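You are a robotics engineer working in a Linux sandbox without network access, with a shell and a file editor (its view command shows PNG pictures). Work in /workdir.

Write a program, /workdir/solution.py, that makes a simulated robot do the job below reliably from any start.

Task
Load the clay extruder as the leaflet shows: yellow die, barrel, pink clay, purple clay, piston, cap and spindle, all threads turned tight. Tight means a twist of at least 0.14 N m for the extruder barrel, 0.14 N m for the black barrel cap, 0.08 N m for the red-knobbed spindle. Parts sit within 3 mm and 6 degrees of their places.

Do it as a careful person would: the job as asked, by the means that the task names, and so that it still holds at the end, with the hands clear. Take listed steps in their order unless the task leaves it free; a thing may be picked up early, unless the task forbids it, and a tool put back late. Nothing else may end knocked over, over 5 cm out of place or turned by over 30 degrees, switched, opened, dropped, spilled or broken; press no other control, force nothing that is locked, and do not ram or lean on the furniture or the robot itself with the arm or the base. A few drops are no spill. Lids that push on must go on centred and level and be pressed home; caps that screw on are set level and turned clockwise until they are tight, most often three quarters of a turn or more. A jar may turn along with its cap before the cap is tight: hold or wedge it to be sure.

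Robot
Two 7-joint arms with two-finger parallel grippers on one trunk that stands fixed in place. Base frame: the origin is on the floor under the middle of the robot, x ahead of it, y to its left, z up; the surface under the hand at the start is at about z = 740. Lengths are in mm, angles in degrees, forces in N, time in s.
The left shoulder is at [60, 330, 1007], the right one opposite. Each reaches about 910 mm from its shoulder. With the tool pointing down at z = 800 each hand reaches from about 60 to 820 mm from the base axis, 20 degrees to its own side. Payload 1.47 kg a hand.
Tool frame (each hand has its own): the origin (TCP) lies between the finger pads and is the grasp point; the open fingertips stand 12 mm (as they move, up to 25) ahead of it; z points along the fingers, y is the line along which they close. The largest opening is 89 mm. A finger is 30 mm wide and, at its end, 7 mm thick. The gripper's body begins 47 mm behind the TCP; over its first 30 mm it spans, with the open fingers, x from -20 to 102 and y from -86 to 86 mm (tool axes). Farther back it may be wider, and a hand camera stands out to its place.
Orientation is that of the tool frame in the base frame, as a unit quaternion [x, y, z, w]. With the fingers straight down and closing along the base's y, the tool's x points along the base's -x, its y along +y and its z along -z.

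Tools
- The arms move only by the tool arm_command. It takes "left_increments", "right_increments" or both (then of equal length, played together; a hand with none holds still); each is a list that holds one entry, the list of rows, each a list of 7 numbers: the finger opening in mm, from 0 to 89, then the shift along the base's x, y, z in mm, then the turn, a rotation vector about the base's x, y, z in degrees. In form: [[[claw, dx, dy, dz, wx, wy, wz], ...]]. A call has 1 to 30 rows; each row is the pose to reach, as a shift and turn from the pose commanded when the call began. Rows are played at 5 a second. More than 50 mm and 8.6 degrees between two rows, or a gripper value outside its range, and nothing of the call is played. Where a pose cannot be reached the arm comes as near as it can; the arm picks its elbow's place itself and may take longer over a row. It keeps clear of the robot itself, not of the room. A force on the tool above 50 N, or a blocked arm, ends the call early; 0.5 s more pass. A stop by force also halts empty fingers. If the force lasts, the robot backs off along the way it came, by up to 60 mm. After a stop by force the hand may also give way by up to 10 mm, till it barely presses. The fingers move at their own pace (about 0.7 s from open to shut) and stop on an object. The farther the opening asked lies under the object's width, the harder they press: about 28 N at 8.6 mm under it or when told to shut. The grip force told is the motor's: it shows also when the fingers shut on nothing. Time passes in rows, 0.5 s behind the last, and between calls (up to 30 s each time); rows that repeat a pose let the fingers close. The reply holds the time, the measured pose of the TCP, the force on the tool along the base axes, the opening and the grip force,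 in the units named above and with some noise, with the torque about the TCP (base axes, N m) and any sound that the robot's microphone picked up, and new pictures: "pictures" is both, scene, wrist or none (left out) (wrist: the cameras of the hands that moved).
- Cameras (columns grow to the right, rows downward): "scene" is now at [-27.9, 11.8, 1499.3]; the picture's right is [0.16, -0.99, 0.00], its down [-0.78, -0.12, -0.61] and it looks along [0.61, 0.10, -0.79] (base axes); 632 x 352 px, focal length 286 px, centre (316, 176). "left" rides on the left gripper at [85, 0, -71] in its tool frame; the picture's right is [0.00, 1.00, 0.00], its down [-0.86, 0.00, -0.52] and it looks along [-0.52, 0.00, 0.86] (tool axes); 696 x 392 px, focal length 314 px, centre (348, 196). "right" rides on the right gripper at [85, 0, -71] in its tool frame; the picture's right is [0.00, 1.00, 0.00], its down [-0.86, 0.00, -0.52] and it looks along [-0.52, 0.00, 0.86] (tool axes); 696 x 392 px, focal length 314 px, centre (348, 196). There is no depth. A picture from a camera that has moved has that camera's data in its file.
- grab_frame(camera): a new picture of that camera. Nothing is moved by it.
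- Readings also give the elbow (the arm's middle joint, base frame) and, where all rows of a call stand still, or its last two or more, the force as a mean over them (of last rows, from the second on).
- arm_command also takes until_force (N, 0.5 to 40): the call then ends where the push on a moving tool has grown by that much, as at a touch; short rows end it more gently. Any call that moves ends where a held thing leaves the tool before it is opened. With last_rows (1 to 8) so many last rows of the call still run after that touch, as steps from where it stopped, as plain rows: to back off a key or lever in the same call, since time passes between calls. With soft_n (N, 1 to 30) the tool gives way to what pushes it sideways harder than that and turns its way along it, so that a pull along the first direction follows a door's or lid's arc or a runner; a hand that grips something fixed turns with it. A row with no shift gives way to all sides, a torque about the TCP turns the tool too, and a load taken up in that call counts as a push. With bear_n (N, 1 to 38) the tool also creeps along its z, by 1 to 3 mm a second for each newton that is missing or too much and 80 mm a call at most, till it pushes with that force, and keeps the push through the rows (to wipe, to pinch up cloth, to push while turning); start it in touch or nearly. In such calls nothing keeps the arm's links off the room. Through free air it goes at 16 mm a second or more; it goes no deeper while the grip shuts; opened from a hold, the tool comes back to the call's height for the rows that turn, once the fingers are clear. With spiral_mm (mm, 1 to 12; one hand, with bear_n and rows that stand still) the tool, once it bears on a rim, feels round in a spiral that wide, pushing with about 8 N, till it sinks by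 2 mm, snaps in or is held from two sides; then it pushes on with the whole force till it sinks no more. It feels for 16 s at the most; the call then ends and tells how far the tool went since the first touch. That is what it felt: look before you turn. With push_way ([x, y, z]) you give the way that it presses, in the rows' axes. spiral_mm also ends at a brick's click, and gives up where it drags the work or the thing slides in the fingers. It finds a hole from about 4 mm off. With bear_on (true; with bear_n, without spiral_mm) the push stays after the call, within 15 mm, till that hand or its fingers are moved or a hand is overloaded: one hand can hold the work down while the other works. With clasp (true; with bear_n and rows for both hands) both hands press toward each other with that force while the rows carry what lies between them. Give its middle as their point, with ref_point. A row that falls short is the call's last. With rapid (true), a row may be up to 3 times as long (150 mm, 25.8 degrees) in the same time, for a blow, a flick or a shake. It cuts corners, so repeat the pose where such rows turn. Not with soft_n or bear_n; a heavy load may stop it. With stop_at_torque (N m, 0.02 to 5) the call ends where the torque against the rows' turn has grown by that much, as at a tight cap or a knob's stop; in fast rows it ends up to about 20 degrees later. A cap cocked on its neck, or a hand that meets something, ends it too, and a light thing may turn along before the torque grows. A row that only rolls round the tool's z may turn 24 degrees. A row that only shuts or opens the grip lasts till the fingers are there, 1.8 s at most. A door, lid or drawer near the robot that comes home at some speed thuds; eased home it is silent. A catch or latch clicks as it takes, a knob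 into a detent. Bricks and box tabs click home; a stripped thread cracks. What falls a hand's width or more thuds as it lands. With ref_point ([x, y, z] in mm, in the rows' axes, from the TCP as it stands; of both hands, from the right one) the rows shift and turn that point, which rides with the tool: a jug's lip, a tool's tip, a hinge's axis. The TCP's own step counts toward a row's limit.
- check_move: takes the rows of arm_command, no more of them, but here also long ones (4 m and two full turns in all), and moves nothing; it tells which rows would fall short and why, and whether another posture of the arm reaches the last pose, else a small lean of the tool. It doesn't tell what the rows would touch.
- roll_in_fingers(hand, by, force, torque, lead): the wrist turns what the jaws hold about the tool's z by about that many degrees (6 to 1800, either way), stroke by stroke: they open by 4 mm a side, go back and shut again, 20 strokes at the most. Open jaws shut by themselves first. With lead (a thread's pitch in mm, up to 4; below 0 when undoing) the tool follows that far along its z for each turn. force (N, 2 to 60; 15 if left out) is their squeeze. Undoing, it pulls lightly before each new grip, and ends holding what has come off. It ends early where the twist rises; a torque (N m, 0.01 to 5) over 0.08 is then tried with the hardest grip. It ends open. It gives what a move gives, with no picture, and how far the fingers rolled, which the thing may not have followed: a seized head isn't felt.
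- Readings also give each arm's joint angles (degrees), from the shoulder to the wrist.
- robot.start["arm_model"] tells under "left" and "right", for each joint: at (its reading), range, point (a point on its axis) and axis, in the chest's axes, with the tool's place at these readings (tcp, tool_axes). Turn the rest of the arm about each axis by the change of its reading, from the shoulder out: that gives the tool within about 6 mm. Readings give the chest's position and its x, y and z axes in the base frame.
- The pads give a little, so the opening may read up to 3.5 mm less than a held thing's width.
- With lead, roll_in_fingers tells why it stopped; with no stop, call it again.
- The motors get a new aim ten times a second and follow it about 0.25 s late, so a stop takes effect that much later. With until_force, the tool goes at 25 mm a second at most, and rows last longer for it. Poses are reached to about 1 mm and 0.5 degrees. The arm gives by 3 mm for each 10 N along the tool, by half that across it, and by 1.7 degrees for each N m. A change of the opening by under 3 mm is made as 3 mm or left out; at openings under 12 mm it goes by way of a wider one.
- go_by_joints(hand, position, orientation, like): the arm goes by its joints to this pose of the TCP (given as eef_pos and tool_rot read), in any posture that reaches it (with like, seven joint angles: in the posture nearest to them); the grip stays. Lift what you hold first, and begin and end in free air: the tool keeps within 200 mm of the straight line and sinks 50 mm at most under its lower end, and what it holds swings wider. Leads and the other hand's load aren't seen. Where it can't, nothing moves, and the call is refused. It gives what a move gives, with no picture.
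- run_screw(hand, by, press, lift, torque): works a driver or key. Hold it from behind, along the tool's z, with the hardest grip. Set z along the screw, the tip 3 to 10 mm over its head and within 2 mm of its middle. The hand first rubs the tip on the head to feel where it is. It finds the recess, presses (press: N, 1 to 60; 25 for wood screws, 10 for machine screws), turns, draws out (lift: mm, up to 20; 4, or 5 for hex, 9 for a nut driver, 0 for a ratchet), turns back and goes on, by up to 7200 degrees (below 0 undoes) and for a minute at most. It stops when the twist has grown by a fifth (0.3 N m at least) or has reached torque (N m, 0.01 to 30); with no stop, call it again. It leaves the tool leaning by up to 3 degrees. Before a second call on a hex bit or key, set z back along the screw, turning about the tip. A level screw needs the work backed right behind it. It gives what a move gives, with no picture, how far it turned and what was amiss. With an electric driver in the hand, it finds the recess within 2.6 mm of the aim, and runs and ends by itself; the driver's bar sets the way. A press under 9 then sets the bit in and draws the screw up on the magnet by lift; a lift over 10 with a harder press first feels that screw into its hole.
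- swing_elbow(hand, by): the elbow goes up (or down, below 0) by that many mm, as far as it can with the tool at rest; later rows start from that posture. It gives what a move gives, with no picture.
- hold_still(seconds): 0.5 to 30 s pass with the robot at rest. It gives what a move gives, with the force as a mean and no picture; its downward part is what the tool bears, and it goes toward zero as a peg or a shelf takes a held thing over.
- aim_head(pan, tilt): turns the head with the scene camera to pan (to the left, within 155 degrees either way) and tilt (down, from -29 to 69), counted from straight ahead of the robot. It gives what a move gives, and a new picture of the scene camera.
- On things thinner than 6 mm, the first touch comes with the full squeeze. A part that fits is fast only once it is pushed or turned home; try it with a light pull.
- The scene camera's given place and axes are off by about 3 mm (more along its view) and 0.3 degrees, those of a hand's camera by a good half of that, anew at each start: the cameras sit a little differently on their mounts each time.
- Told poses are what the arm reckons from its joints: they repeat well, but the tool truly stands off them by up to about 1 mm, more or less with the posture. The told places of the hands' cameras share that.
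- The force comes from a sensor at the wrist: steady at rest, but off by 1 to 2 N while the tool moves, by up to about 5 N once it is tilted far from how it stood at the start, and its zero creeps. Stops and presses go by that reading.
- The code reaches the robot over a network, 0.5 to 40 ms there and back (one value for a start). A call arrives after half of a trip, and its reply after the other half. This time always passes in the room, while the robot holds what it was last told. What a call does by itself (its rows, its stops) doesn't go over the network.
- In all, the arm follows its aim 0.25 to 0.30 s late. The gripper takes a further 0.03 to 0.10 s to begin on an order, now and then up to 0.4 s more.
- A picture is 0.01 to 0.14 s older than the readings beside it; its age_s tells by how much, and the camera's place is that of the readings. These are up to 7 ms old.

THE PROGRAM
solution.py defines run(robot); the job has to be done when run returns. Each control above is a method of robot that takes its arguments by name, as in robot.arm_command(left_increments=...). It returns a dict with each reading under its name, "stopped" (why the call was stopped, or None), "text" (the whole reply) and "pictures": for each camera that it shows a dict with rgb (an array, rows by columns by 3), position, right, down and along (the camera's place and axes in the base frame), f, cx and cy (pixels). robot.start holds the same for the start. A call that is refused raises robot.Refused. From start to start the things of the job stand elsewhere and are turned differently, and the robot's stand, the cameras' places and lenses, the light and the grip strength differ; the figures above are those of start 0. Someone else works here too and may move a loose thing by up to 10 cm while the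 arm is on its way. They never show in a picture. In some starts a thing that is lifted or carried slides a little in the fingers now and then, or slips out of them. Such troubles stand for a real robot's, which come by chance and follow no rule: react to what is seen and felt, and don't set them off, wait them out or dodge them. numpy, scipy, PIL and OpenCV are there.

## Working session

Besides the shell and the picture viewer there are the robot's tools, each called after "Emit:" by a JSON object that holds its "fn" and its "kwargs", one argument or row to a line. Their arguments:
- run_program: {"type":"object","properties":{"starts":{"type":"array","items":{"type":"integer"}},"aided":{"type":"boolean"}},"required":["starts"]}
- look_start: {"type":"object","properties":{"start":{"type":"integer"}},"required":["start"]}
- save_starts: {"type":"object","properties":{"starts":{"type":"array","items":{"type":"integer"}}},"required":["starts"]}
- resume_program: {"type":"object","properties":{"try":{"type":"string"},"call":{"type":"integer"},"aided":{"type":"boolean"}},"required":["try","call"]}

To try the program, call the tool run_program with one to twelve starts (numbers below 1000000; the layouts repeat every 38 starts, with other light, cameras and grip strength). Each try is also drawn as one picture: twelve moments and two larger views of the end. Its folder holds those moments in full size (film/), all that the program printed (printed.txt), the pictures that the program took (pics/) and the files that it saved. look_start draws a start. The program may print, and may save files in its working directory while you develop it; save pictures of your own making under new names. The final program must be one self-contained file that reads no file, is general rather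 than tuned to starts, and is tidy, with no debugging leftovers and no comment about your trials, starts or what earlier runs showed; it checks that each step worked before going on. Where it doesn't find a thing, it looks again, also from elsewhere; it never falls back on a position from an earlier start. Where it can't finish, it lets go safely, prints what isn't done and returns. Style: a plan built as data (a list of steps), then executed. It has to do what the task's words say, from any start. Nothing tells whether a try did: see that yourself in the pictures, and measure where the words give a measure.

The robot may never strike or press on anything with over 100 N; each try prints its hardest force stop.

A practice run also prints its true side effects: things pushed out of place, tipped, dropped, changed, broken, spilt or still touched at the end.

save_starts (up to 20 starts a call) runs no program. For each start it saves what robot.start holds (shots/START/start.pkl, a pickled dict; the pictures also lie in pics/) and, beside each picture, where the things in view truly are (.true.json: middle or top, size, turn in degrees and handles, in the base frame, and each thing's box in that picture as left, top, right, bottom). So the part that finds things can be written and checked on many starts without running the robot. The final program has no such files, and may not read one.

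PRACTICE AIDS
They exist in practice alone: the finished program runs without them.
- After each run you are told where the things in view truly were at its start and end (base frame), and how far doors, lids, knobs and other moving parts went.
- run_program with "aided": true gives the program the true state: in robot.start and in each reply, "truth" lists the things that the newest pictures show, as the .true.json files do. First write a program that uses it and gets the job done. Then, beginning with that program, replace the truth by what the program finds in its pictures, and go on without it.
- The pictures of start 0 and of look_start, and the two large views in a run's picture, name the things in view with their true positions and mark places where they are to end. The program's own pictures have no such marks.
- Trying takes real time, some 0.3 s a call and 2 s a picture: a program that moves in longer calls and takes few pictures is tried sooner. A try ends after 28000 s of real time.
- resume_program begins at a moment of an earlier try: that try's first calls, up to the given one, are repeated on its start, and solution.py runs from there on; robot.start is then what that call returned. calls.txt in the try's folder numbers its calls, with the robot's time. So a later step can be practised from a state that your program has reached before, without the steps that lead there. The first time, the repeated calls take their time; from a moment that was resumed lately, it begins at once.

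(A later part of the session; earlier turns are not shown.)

View /workdir/v/a.png

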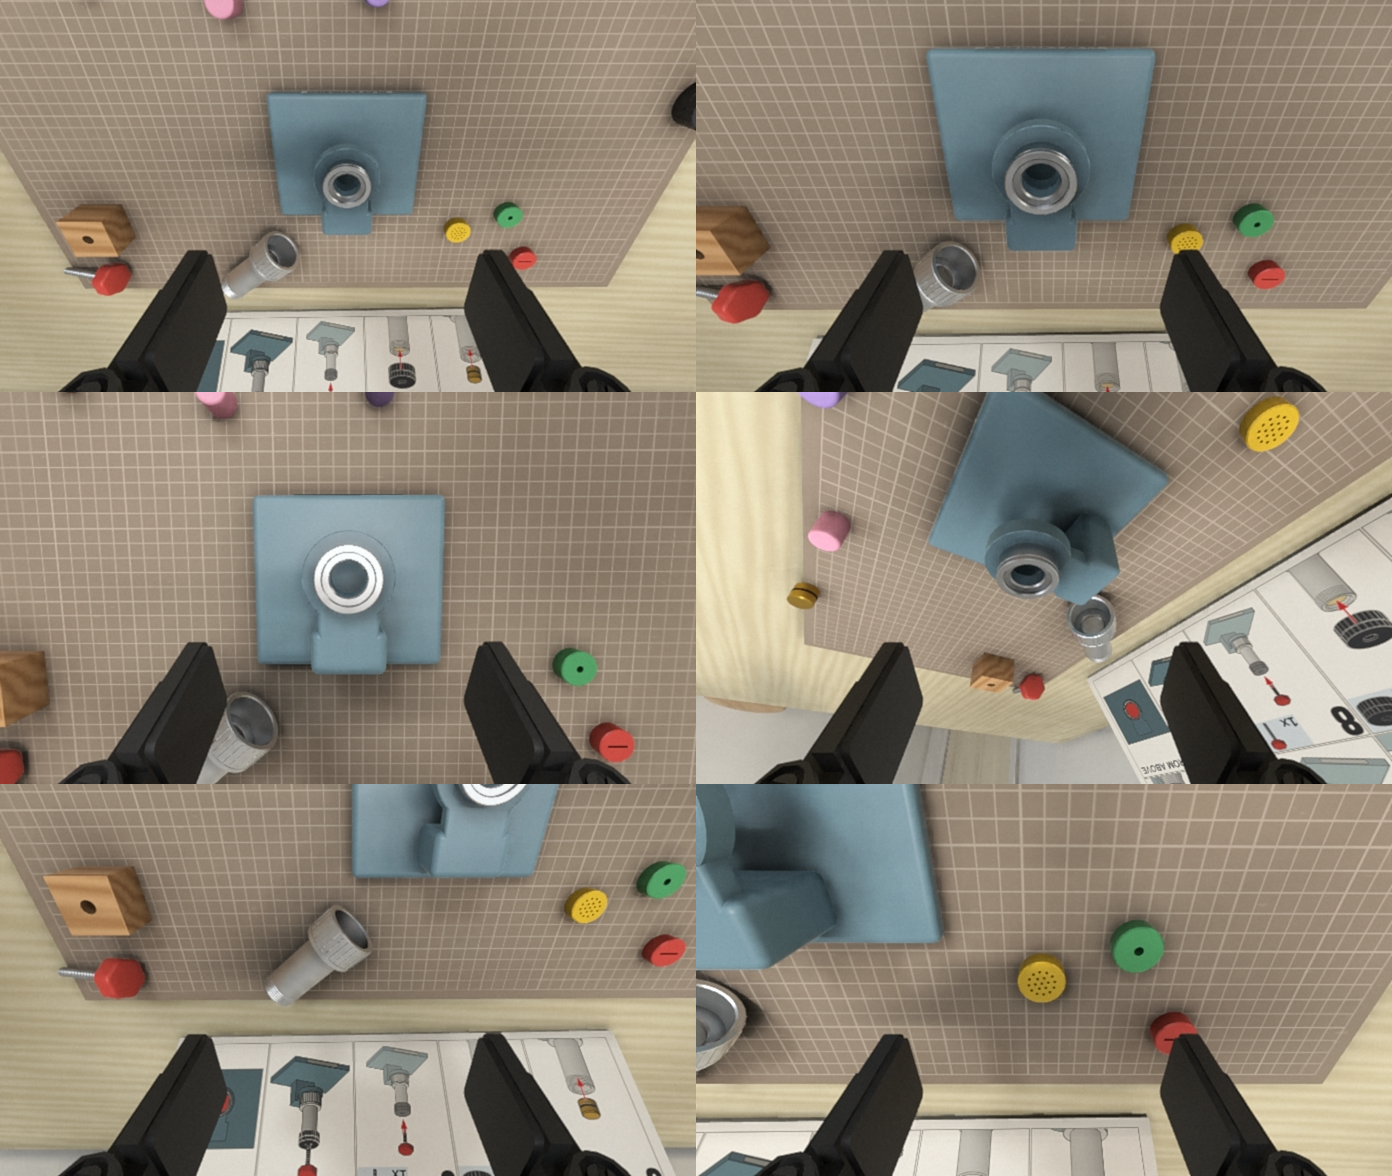

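View /workdir/v/b.png

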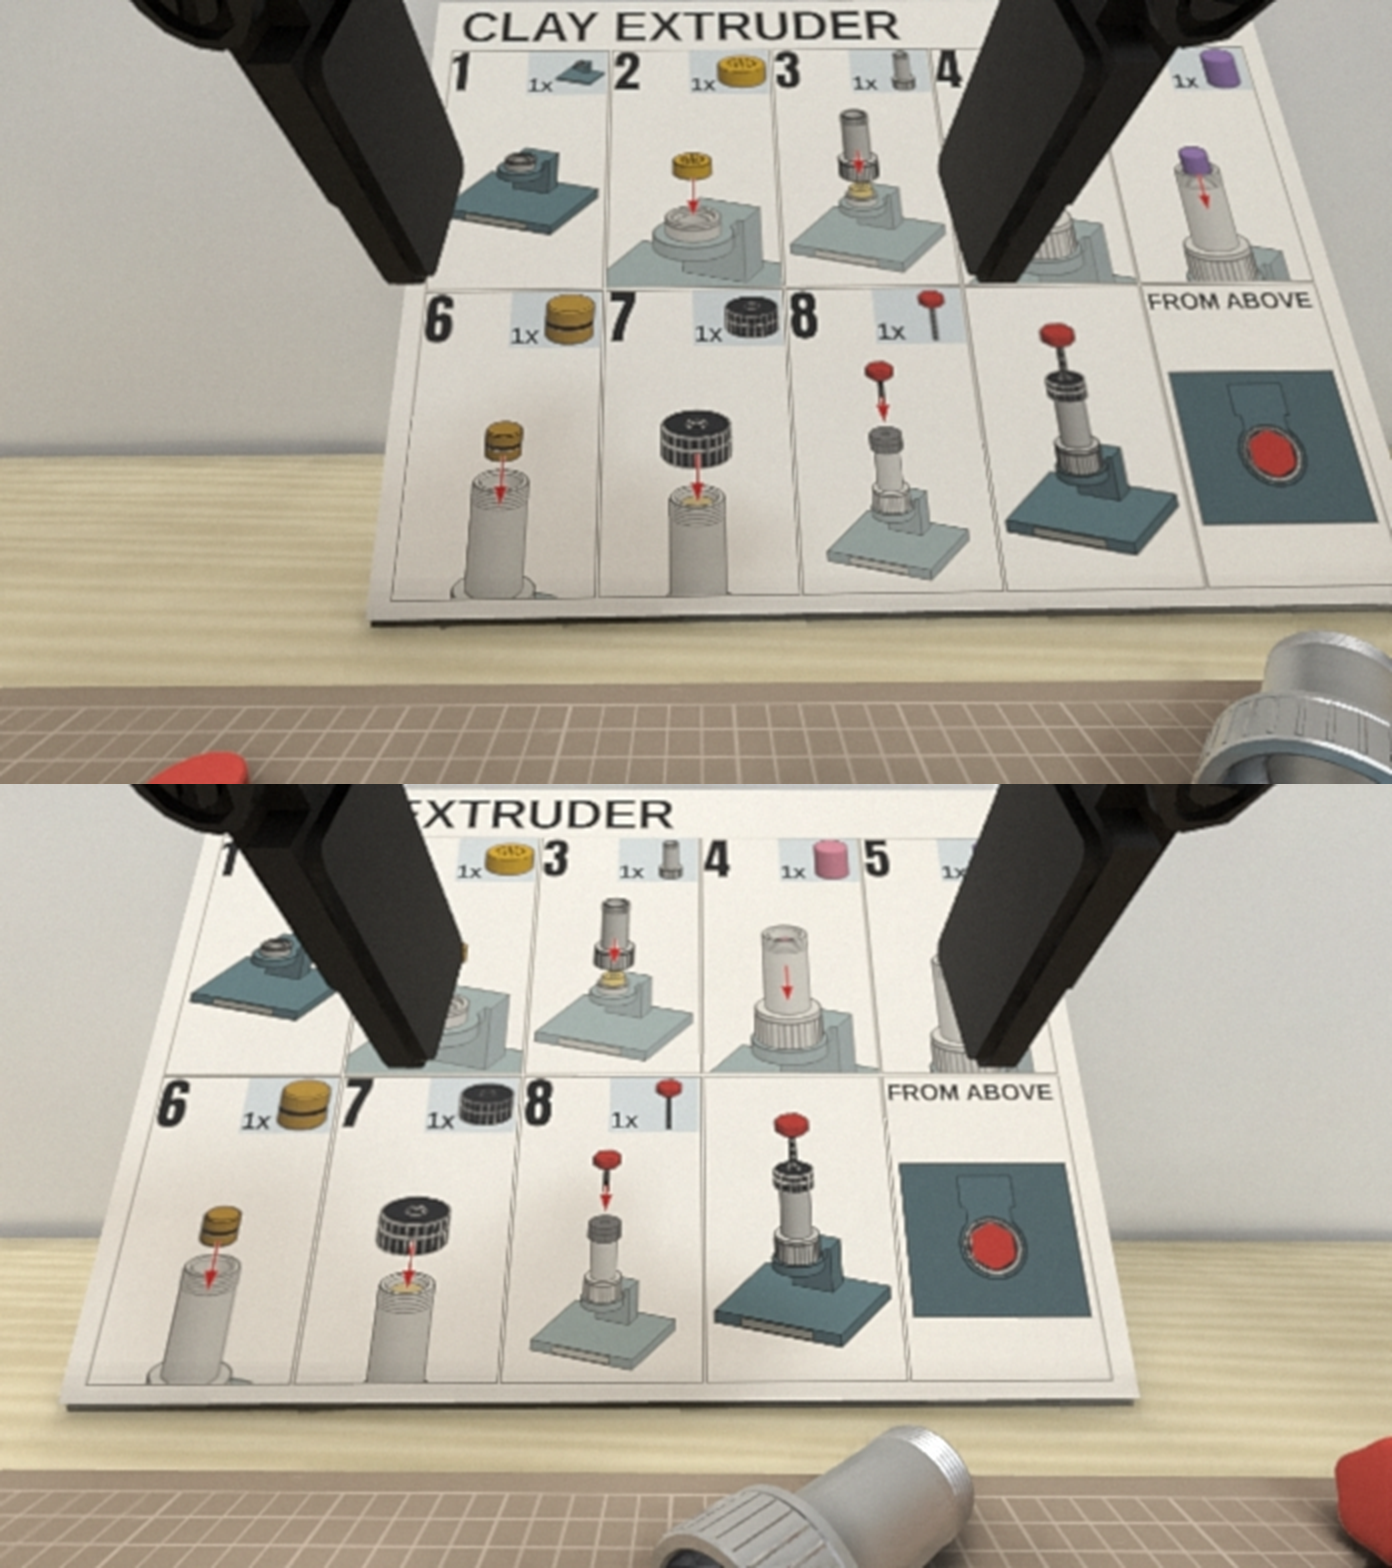

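View /workdir/v/c.png

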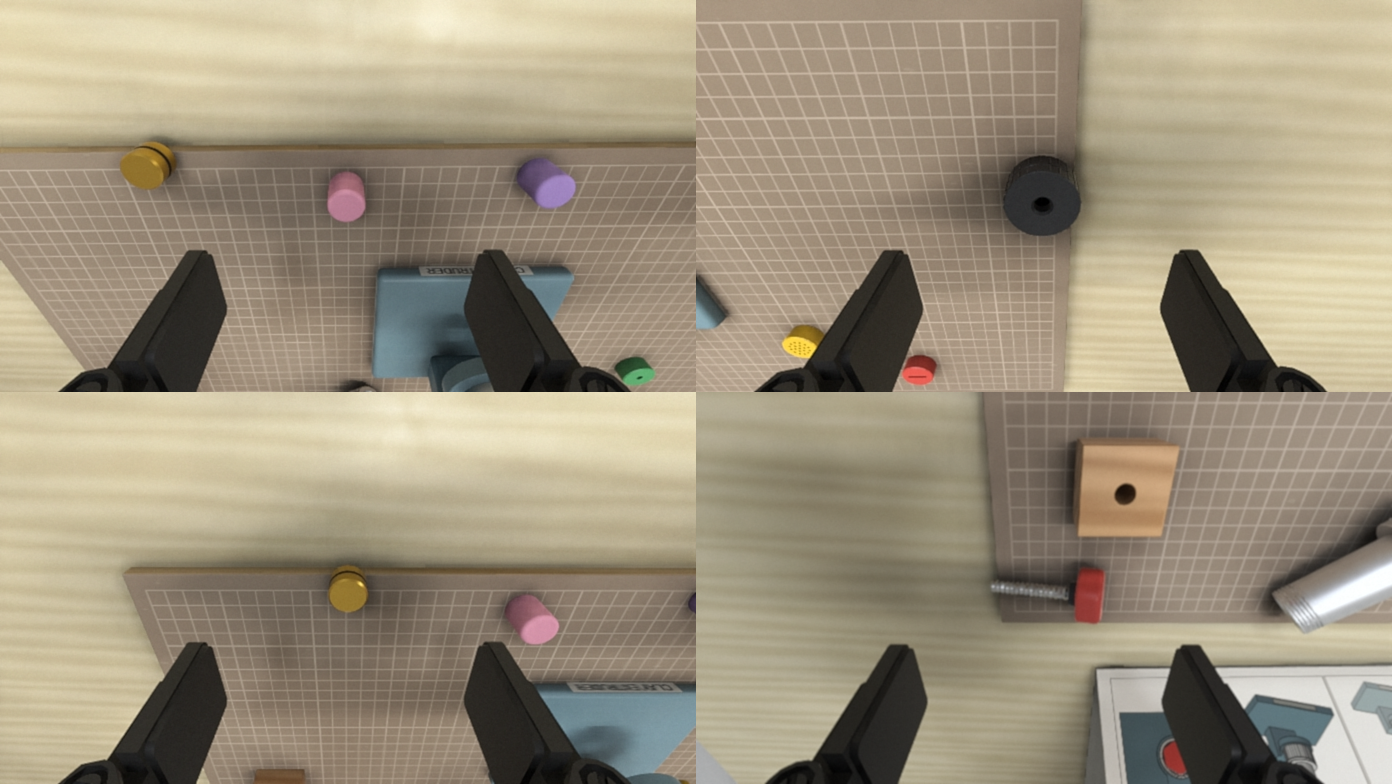

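```bash
cd /workdir; cat > dev/kin.py <<'E'
import numpy as np, pickle
from scipy.spatial.transform import Rotation as Rot
np.set_printoptions(precision=1, suppress=True, linewidth=160)
class Kin:
    def __init__(s,m,chest=(0,0,1007)):
        s.at=np.array(m['at']); s.pt=np.array(m['point'])+chest; s.ax=np.array(m['axis']); s.ax/=np.linalg.norm(s.ax,axis=1)[:,None]
        s.tcp=np.array(m['tcp'])+chest; s.R=np.array(m['tool_axes']).T; s.rng=np.array(m['range'])
    def fk(s,q):
        R=np.eye(3); t=np.zeros(3); P=[];A=[]
        for i in range(7):
            P.append(R@s.pt[i]+t); A.append(R@s.ax[i])
            Q=Rot.from_rotvec(s.ax[i]*np.radians(q[i]-s.at[i])).as_matrix()
            t=t+R@(s.pt[i]-Q@s.pt[i]); R=R@Q
        return R@s.tcp+t,R@s.R,np.array(P),np.array(A)
if __name__=='__main__':
    st=pickle.load(open('shots/3/start.pkl','rb'))
    for h in('left','right'):
        K=Kin(st['arm_model'][h])
        p,R,P,A=K.fk(np.zeros(7)); print(h,p,'\n',R,'\n',P,'\n',A)
    K=Kin(st['arm_model']['left'])
    for q in ([150.5,-32.1,-113.2,100.5,-31.4,69.1,-133.9],[175.2,-78.4,-93.6,42.8,-62.3,115.2,-137.3],[102.8,-83.1,-51.9,130.0,-58.0,112.8,-118.0],[143.0,-73.6,-86.7,81.7,-74.2,95.6,-134.4]):
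        p,R,P,A=K.fk(q); print(p,'elbow',P[3],'wrist',P[4])
E
python3 dev/kin.py; python3 -c "
import pickle
for f in ['snap_05_leaflet','snap_13_spindle']:
    d=pickle.load(open('/workdir/runs/004_start3/'+f+'.pkl','rb'))
    for t in d['truth']: print(t)
"; grep -A1 '^==' tab.txt | grep '^==' | cut -c1-70
```

```text
left [ -40.9  330.  1889.3] 
 [[-1.  0.  0.]
 [-0. -1.  0.]
 [ 0.  0.  1.]] 
 [[  60.   330.  1007. ]
 [  60.   330.  1007. ]
 [  60.   330.  1300. ]
 [ 112.5  330.  1300. ]
 [  35.   330.  1642.5]
 [  35.   330.  1642.5]
 [ -41.   330.1 1739.5]] 
 [[ 0.  0. -1.]
 [-0.  1.  0.]
 [ 0. -0. -1.]
 [-0.  1. -0.]
 [-0. -0. -1.]
 [-0.  1. -0.]
 [-0. -0. -1.]]
right [ -41.  -330.  1889.3] 
 [[-1.  0. -0.]
 [-0. -1.  0.]
 [-0.  0.  1.]] 
 [[  60.  -330.  1007. ]
 [  60.  -330.  1007. ]
 [  60.  -330.  1300. ]
 [ 112.5 -329.9 1300. ]
 [  34.9 -330.  1642.5]
 [  34.9 -330.  1642.5]
 [ -41.1 -330.  1739.5]] 
 [[ 0.  0.  1.]
 [-0.  1.  0.]
 [-0.  0.  1.]
 [-0.  1. -0.]
 [-0.  0.  1.]
 [-0.  1. -0.]
 [-0.  0.  1.]]
[553.2  99.4 935.4] elbow [ 234.5  373.3 1244.2] wrist [ 501.6  153.9 1182.4]
[610.   99.2 866.2] elbow [ 351.   301.9 1062.7] wrist [ 664.6  152.1 1113. ]
[398.9 299.7 999.9] elbow [ 163.8  600.7 1074.4] wrist [ 362.9  368.  1246.3]
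[657.2 211.  899.4] elbow [ 315.3  456.8 1092.7] wrist [ 604.6  265.1 1146.3]
{'name': 'yellow hair die', 'centre': [658.0, 209.0, 754.0], 'size': [24.0, 24.0, 11.0], 'yaw': -21.0, 'tilt': 0, 'foot_top_z': [749.0, 760.0]}
{'name': 'pink clay slug', 'centre': [466.0, 19.0, 760.0], 'size': [19.0, 19.0, 22.0], 'yaw': -4.0, 'tilt': 0, 'foot_top_z': [749.0, 771.0]}
{'name': 'purple clay slug', 'centre': [459.0, 120.0, 760.0], 'size': [19.0, 19.0, 22.0], 'yaw': -61.0, 'tilt': 0, 'foot_top_z': [749.0, 771.0]}
{'name': 'brass piston', 'centre': [449.0, -79.0, 757.0], 'size': [20.0, 20.0, 16.0], 'yaw': 128.0, 'tilt': 0, 'foot_top_z': [749.0, 765.0]}
{'name': 'extruder barrel', 'centre': [697.0, 9.0, 768.0], 'size': [42.0, 42.0, 84.0], 'yaw': 11.0, 'tilt': 96, 'foot_top_z': [739.0, 796.0]}
{'name': 'black barrel cap', 'centre': [534.0, 383.0, 758.0], 'size': [38.0, 38.0, 19.0], 'yaw': 124.0, 'tilt': 0, 'foot_top_z': [749.0, 768.0]}
{'name': 'red-knobbed spindle', 'centre': [712.0, -170.0, 760.0], 'size': [34.0, 34.0, 68.0], 'yaw': -87.0, 'tilt': 76, 'foot_top_z': [736.0, 785.0]}
{'name': 'extruder stand', 'centre': [581.0, 100.0, 783.0], 'size': [124.0, 112.0, 68.0], 'yaw': -90.0, 'tilt': 0, 'foot_top_z': [749.0, 817.0]}
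{'name': 'green rope die', 'centre': [640.0, 255.0, 754.0], 'size': [24.0, 24.0, 11.0], 'yaw': -90.0, 'tilt': 0, 'foot_top_z': [749.0, 760.0]}
{'name': 'brown work board', 'centre': [595.0, 100.0, 759.0], 'size': [600.0, 300.0, 39.0], 'yaw': -90.0, 'tilt': 0, 'foot_top_z': [740.0, 779.0]}
{'name': 'red ribbon die', 'centre': [695.0, 285.0, 754.0], 'size': [24.0, 24.0, 11.0], 'yaw': -90.0, 'tilt': 0, 'foot_top_z': [749.0, 760.0]}
{'name': 'extruder leaflet', 'centre': [885.0, 82.0, 873.0], 'size': [420.0, 193.0, 265.0], 'yaw': -89.0, 'tilt': 0, 'foot_top_z': [740.0, 1005.0]}
{'name': 'yellow hair die', 'centre': [658.0, 209.0, 754.0], 'size': [24.0, 24.0, 11.0], 'yaw': -21.0, 'tilt': 0, 'foot_top_z': [749.0, 760.0]}
{'name': 'pink clay slug', 'centre': [466.0, 19.0, 760.0], 'size': [19.0, 19.0, 22.0], 'yaw': -4.0, 'tilt': 0, 'foot_top_z': [749.0, 771.0]}
{'name': 'purple clay slug', 'centre': [459.0, 120.0, 760.0], 'size': [19.0, 19.0, 22.0], 'yaw': -61.0, 'tilt': 0, 'foot_top_z': [749.0, 771.0]}
{'name': 'brass piston', 'centre': [449.0, -79.0, 757.0], 'size': [20.0, 20.0, 16.0], 'yaw': 128.0, 'tilt': 0, 'foot_top_z': [749.0, 765.0]}
{'name': 'extruder barrel', 'centre': [697.0, 9.0, 768.0], 'size': [42.0, 42.0, 84.0], 'yaw': 11.0, 'tilt': 96, 'foot_top_z': [739.0, 796.0]}
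{'name': 'black barrel cap', 'centre': [534.0, 383.0, 758.0], 'size': [38.0, 38.0, 19.0], 'yaw': 124.0, 'tilt': 0, 'foot_top_z': [749.0, 768.0]}
{'name': 'red-knobbed spindle', 'centre': [712.0, -170.0, 760.0], 'size': [34.0, 34.0, 68.0], 'yaw': -87.0, 'tilt': 76, 'foot_top_z': [736.0, 785.0]}
{'name': 'extruder leaflet', 'centre': [885.0, 82.0, 873.0], 'size': [420.0, 193.0, 265.0], 'yaw': -89.0, 'tilt': 0, 'foot_top_z': [740.0, 1005.0]}
{'name': 'extruder stand', 'centre': [581.0, 100.0, 783.0], 'size': [124.0, 112.0, 68.0], 'yaw': -90.0, 'tilt': 0, 'foot_top_z': [749.0, 817.0]}
{'name': 'brown work board', 'centre': [595.0, 100.0, 759.0], 'size': [600.0, 300.0, 39.0], 'yaw': -90.0, 'tilt': 0, 'foot_top_z': [740.0, 779.0]}
{'name': 'green rope die', 'centre': [640.0, 255.0, 754.0], 'size': [24.0, 24.0, 11.0], 'yaw': -90.0, 'tilt': 0, 'foot_top_z': [749.0, 760.0]}
{'name': 'red ribbon die', 'centre': [695.0, 285.0, 754.0], 'size': [24.0, 24.0, 11.0], 'yaw': -90.0, 'tilt': 0, 'foot_top_z': [749.0, 760.0]}
== 0 [391.9, 246.7, 1068.5] [434.3, -158.9, 1020.2] [0.0, 0.0, 1006.9]
== 1 [462.5, 251.6, 1003.1] [376.3, -107.2, 1093.9] [-0.1, 0.0, 1006.8
== 2 [408.2, 217.4, 1063.2] [424.5, -183.8, 1056.5] [0.1, 0.0, 1006.9]
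== 3 [471.5, 250.7, 999.6] [372.2, -122.3, 1077.6] [0.1, -0.1, 1006.9]
== 4 [423.9, 185.7, 1031.2] [420.5, -194.1, 1025.5] [-0.1, -0.1, 1006.
== 5 [389.6, 40.9, 1053.2] [436.4, -316.0, 1061.7] [-0.0, -0.2, 1007.2
== 6 [370.5, 128.0, 1094.6] [339.5, -617.0, 1086.9] [0.0, -0.0, 1006.8
== 7 [441.7, 137.5, 1014.0] [387.0, -253.7, 1097.6] [0.0, 0.1, 1006.9]
== 8 [427.6, 177.1, 1069.3] [419.9, -195.3, 1064.2] [-0.0, -0.1, 1006.
== 9 [444.3, 129.0, 1059.8] [411.5, -211.8, 1057.5] [0.0, -0.0, 1006.8
== 10 [437.7, 150.1, 1014.6] [403.3, -226.0, 1098.7] [-0.0, -0.0, 1007
== 11 [449.7, 109.0, 1054.3] [409.8, -342.1, 1022.1] [-0.0, -0.0, 1007
== 12 [402.1, 537.9, 1053.4] [478.3, -338.6, 1003.3] [-0.0, -0.0, 1007
== 13 [427.9, 250.3, 1031.6] [382.6, -86.2, 1068.3] [0.0, 0.0, 1006.9]
== 14 [456.0, 77.8, 1025.2] [399.7, -364.2, 1047.6] [-0.0, -0.3, 1006.
== 15 [429.2, 173.2, 1000.6] [371.9, -123.8, 1104.4] [-0.1, -0.0, 1006
== 16 [375.8, 109.4, 1103.6] [479.7, -285.9, 1017.3] [0.1, 0.3, 1007.1
== 17 [424.6, 184.7, 1028.5] [406.8, -220.5, 1024.6] [0.1, 0.0, 1006.9
== 18 [447.0, 122.8, 1004.3] [396.5, -238.5, 1078.3] [0.0, 0.1, 1006.8
== 19 [429.9, 171.9, 1050.2] [425.0, -182.0, 1029.4] [-0.1, 0.0, 1006.
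== 20 [436.5, 152.6, 1056.8] [423.6, -187.4, 1008.2] [-0.1, -0.1, 1007
== 21 [424.0, 186.3, 1066.2] [426.7, -180.8, 1019.9] [0.0, 0.2, 1006.8
== 22 [390.1, 34.7, 1088.5] [348.7, -303.3, 1099.0] [-0.0, -0.2, 1007.
== 23 [369.4, 131.4, 1100.4] [461.2, -216.3, 1006.4] [-0.0, -0.1, 1007
== 24 [441.5, 138.5, 1005.8] [401.2, -231.3, 1062.9] [0.1, -0.1, 1007.
== 25 [435.9, 155.5, 997.6] [496.7, -242.7, 1011.2] [0.2, 0.2, 1007.1]
== 26 [423.4, 186.2, 1011.1] [359.1, -154.4, 1095.6] [-0.0, -0.0, 1006
== 27 [459.3, 207.1, 1031.5] [431.9, -165.7, 1013.4] [-0.0, -0.1, 1006
== 28 [397.7, 237.0, 1051.0] [417.1, -200.4, 1026.4] [0.1, -0.0, 1006.
== 29 [378.1, 102.8, 1088.1] [425.3, -182.4, 1015.3] [-0.1, 0.0, 1007.
== 30 [359.1, 156.2, 1104.0] [434.9, -157.4, 1054.5] [0.2, -0.1, 1006.
== 31 [384.2, 75.0, 1096.7] [436.2, -310.1, 1025.6] [0.1, 0.1, 1006.9]
== 32 [371.0, 126.4, 1074.5] [424.9, -183.2, 1023.4] [0.1, 0.1, 1007.0
== 33 [423.7, 185.7, 1037.6] [419.8, -195.4, 1022.2] [0.1, 0.2, 1006.9
== 34 [437.8, 150.9, 1056.2] [404.5, -224.4, 1051.9] [-0.1, -0.0, 1007
== 35 [458.3, 67.8, 1031.5] [390.9, -248.7, 1072.6] [0.0, -0.1, 1006.9
== 36 [419.3, 195.9, 1073.3] [405.2, -223.9, 1058.0] [0.1, -0.1, 1007.
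== 37 [348.2, 179.0, 1102.1] [445.9, -123.8, 1061.1] [-0.1, -0.0, 1006
== 38 [347.6, 180.2, 1106.3] [489.1, -95.2, 1020.5] [-0.1, 0.0, 1007.1
== 39 [396.0, 240.0, 1096.1] [432.0, -165.6, 999.0] [0.2, -0.0, 1006.9
```

View /workdir/runs/004_start3/film.png

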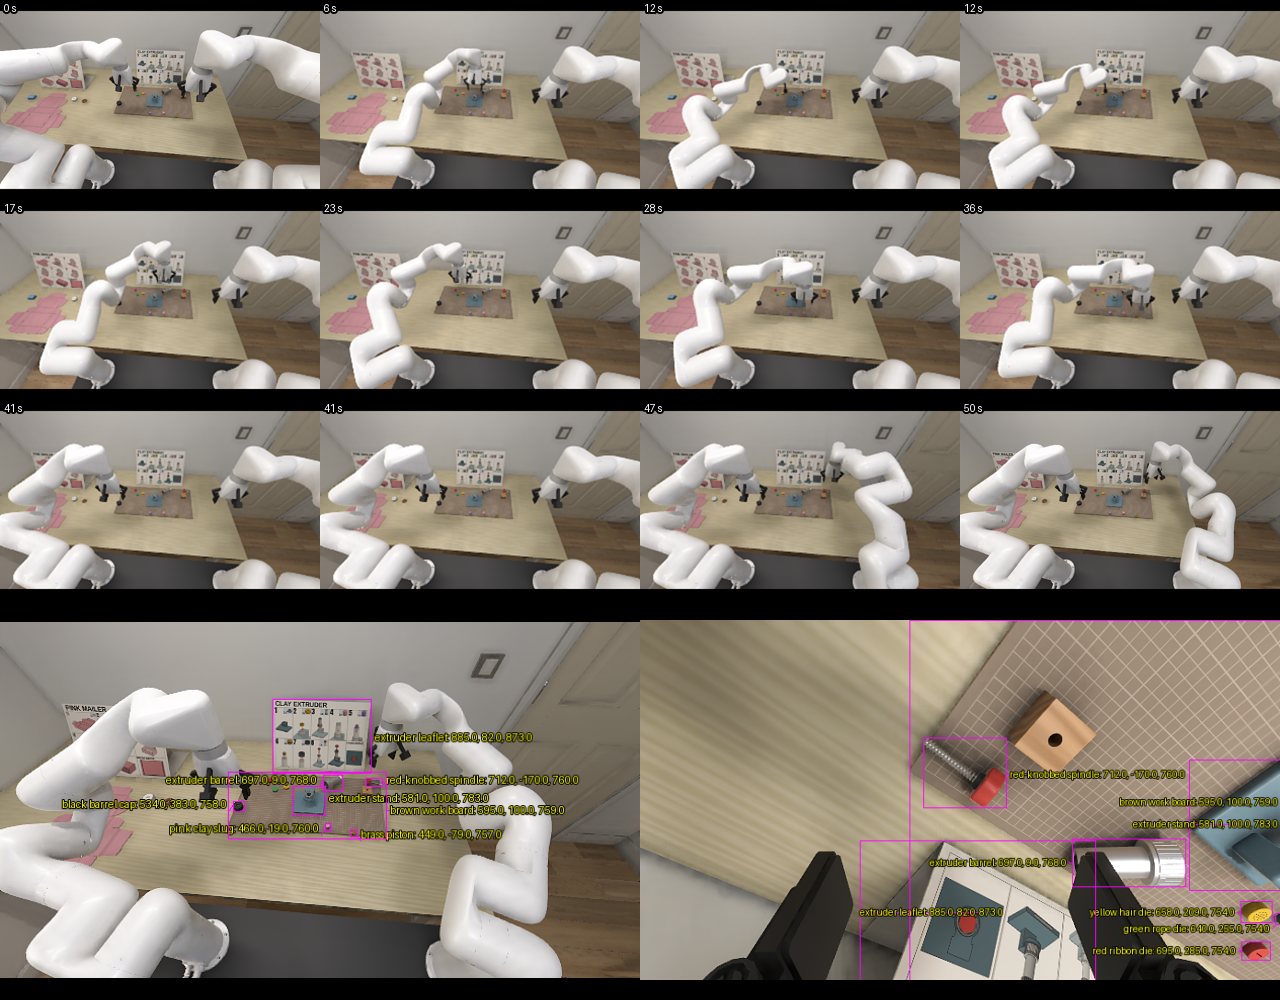

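```bash
cd /workdir; cat > dev/crops.py <<'E'
import json,sys
from PIL import Image, ImageDraw
def crops(name,starts,out,half=55,sc=3,cols=6):
    ims=[]
    for i in starts:
        best=None
        for c in ['left','right']:
            for t in json.load(open(f'shots/{i}/pics/000_{c}.true.json'))['things']:
                if t['name']==name:
                    b=t['box']; cx,cy=(b[0]+b[2])/2,(b[1]+b[3])/2
                    occl=(cy>250 and (130<cx<235 or 460<cx<570))
                    s=abs(cx-348)+1000*occl
                    if best is None or s<best[0]: best=(s,c,cx,cy)
        if best is None: continue
        _,c,cx,cy=best
        im=Image.open(f'shots/{i}/pics/000_{c}.png').crop((cx-half,cy-half,cx+half,cy+half)).rotate(180).resize((2*half*sc,)*2,Image.LANCZOS)
        ImageDraw.Draw(im).text((4,4),f'{i} {c}',fill=(255,0,255)); ims.append(im)
    w=2*half*sc; M=Image.new('RGB',(w*cols,w*((len(ims)+cols-1)//cols)))
    for k,i in enumerate(ims): M.paste(i,((k%cols)*w,(k//cols)*w))
    M.save(out)
crops('extruder barrel',[0,2,4,5,7,9,10,11,13,14,15,17,19,21,23,25,26,27,28,30,31,32,34,35],'v/a.png',50,2,8)
crops('red-knobbed spindle',range(38),'v/b.png',45,2,8)
E
python3 dev/crops.py
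```

```text
Traceback (most recent call last):
  File "/workdir/dev/crops.py", line 21, in <module>
    crops('extruder barrel',[0,2,4,5,7,9,10,11,13,14,15,17,19,21,23,25,26,27,28,30,31,32,34,35],'v/a.png',50,2,8)
    ~~~~~^^^^^^^^^^^^^^^^^^^^^^^^^^^^^^^^^^^^^^^^^^^^^^^^^^^^^^^^^^^^^^^^^^^^^^^^^^^^^^^^^^^^^^^^^^^^^^^^^^^^^^^^
  File "/workdir/dev/crops.py", line 10, in crops
    b=t['box']; cx,cy=(b[0]+b[2])/2,(b[1]+b[3])/2
      ~^^^^^^^
KeyError: 'box'
```

View /workdir/v/a.png

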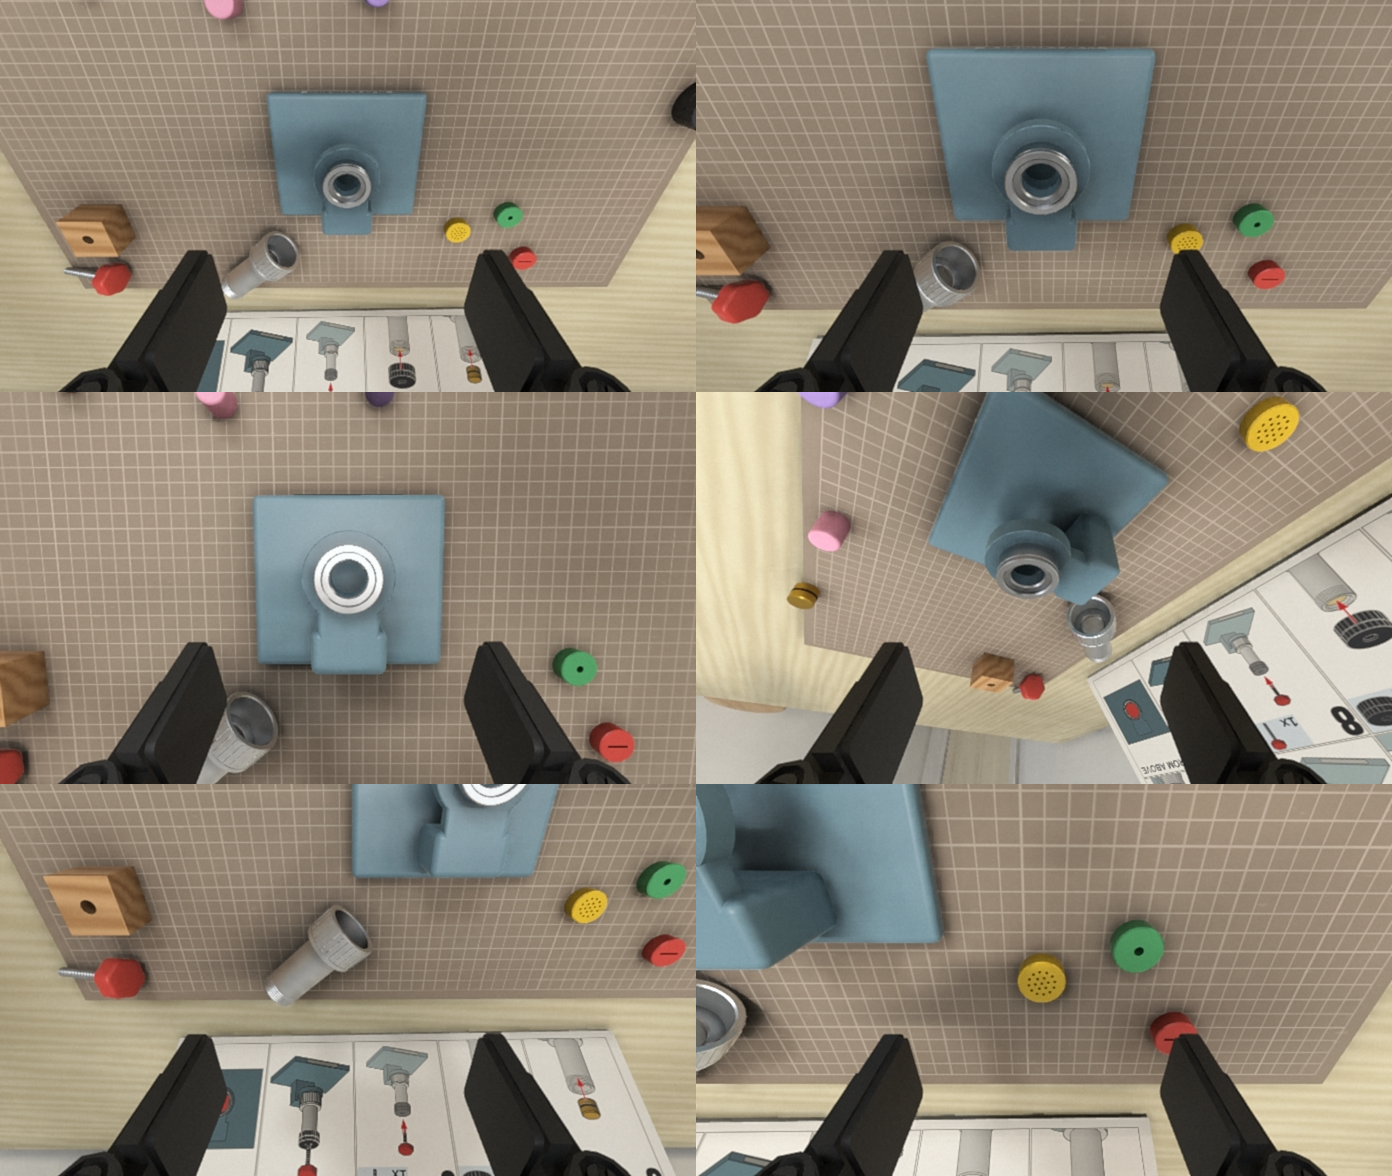

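View /workdir/v/b.png

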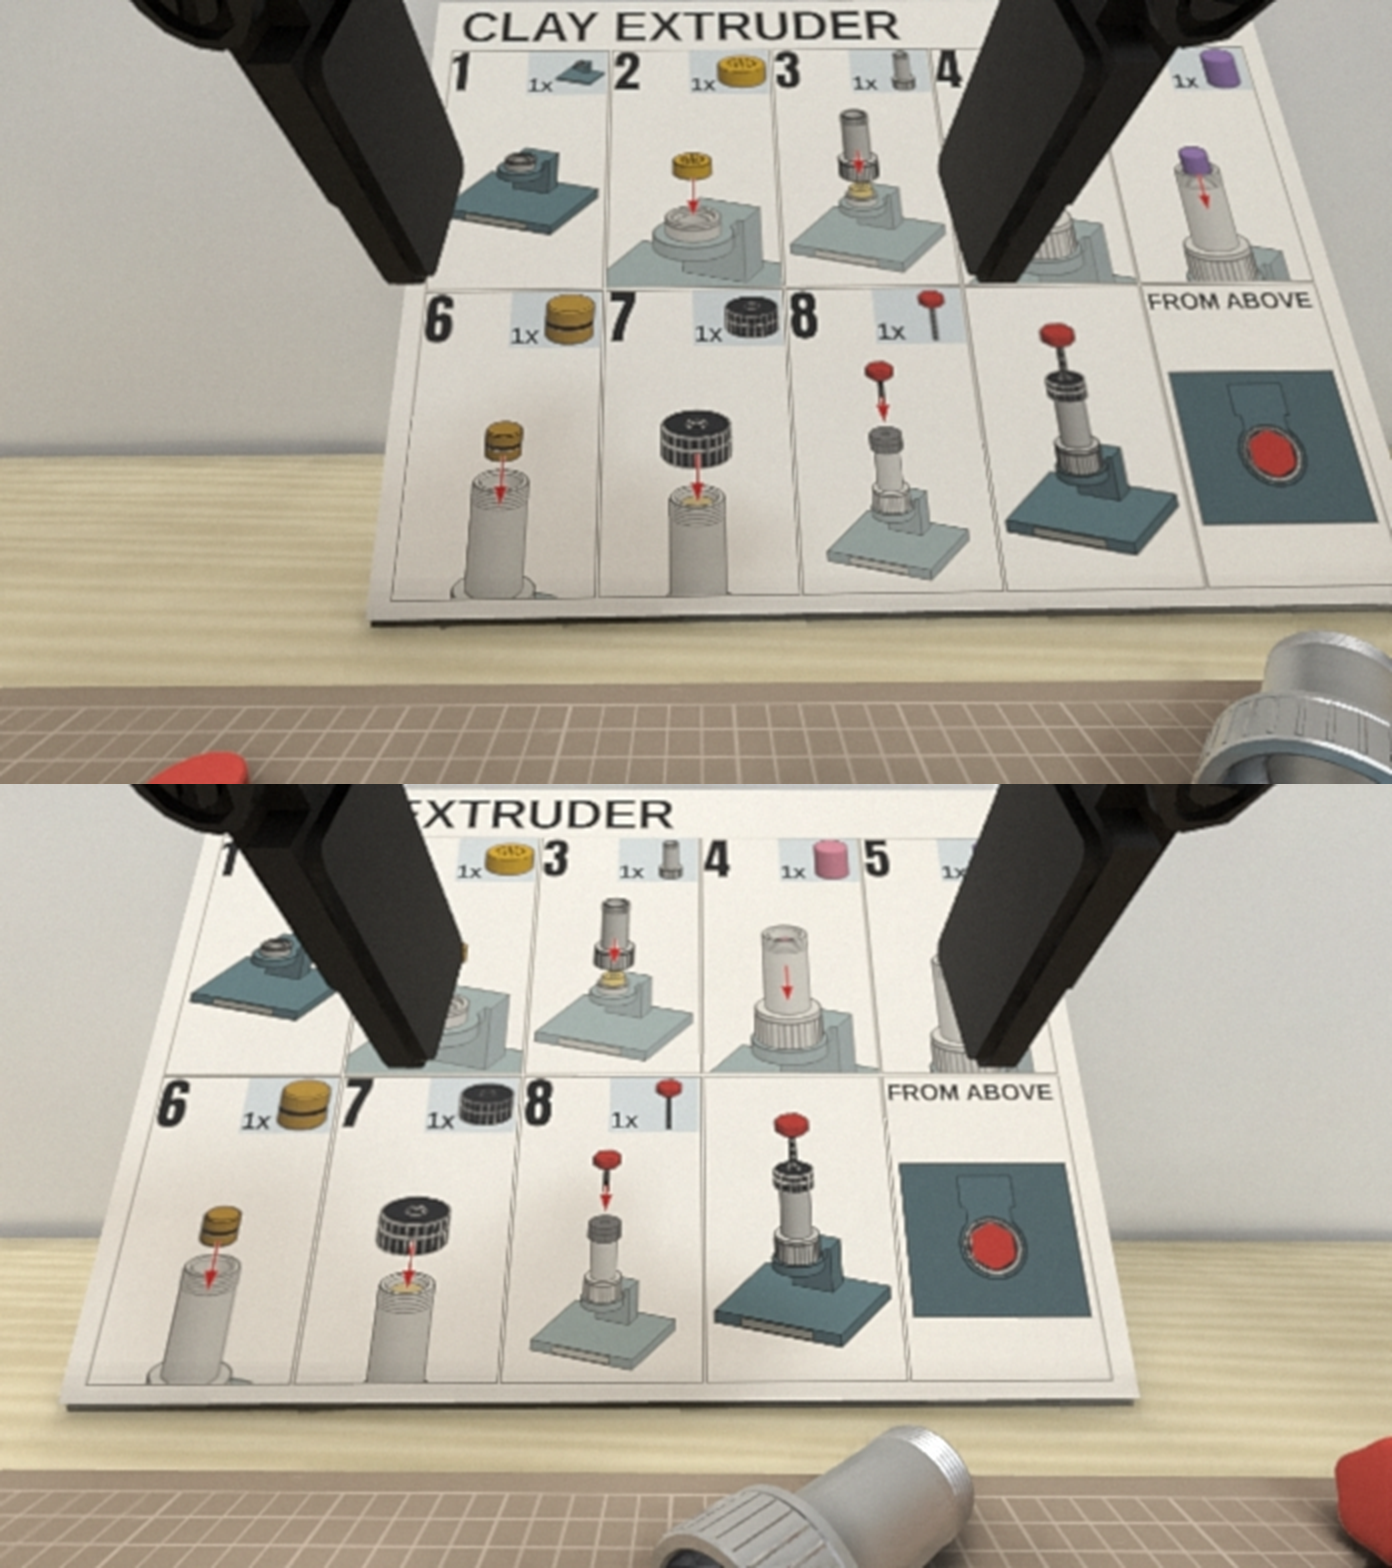

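```bash
cd /workdir; sed -i "s/if t\['name'\]==name:/if t['name']==name and 'box' in t:/" dev/crops.py; python3 dev/crops.py && python3 -c "
from PIL import Image
a=Image.open('v/a.png');b=Image.open('v/b.png');M=Image.new('RGB',(1600,a.height+b.height));M.paste(a,(0,0));M.paste(b,(0,a.height));M.save('v/d.png')"
```

```text
(no output)
```

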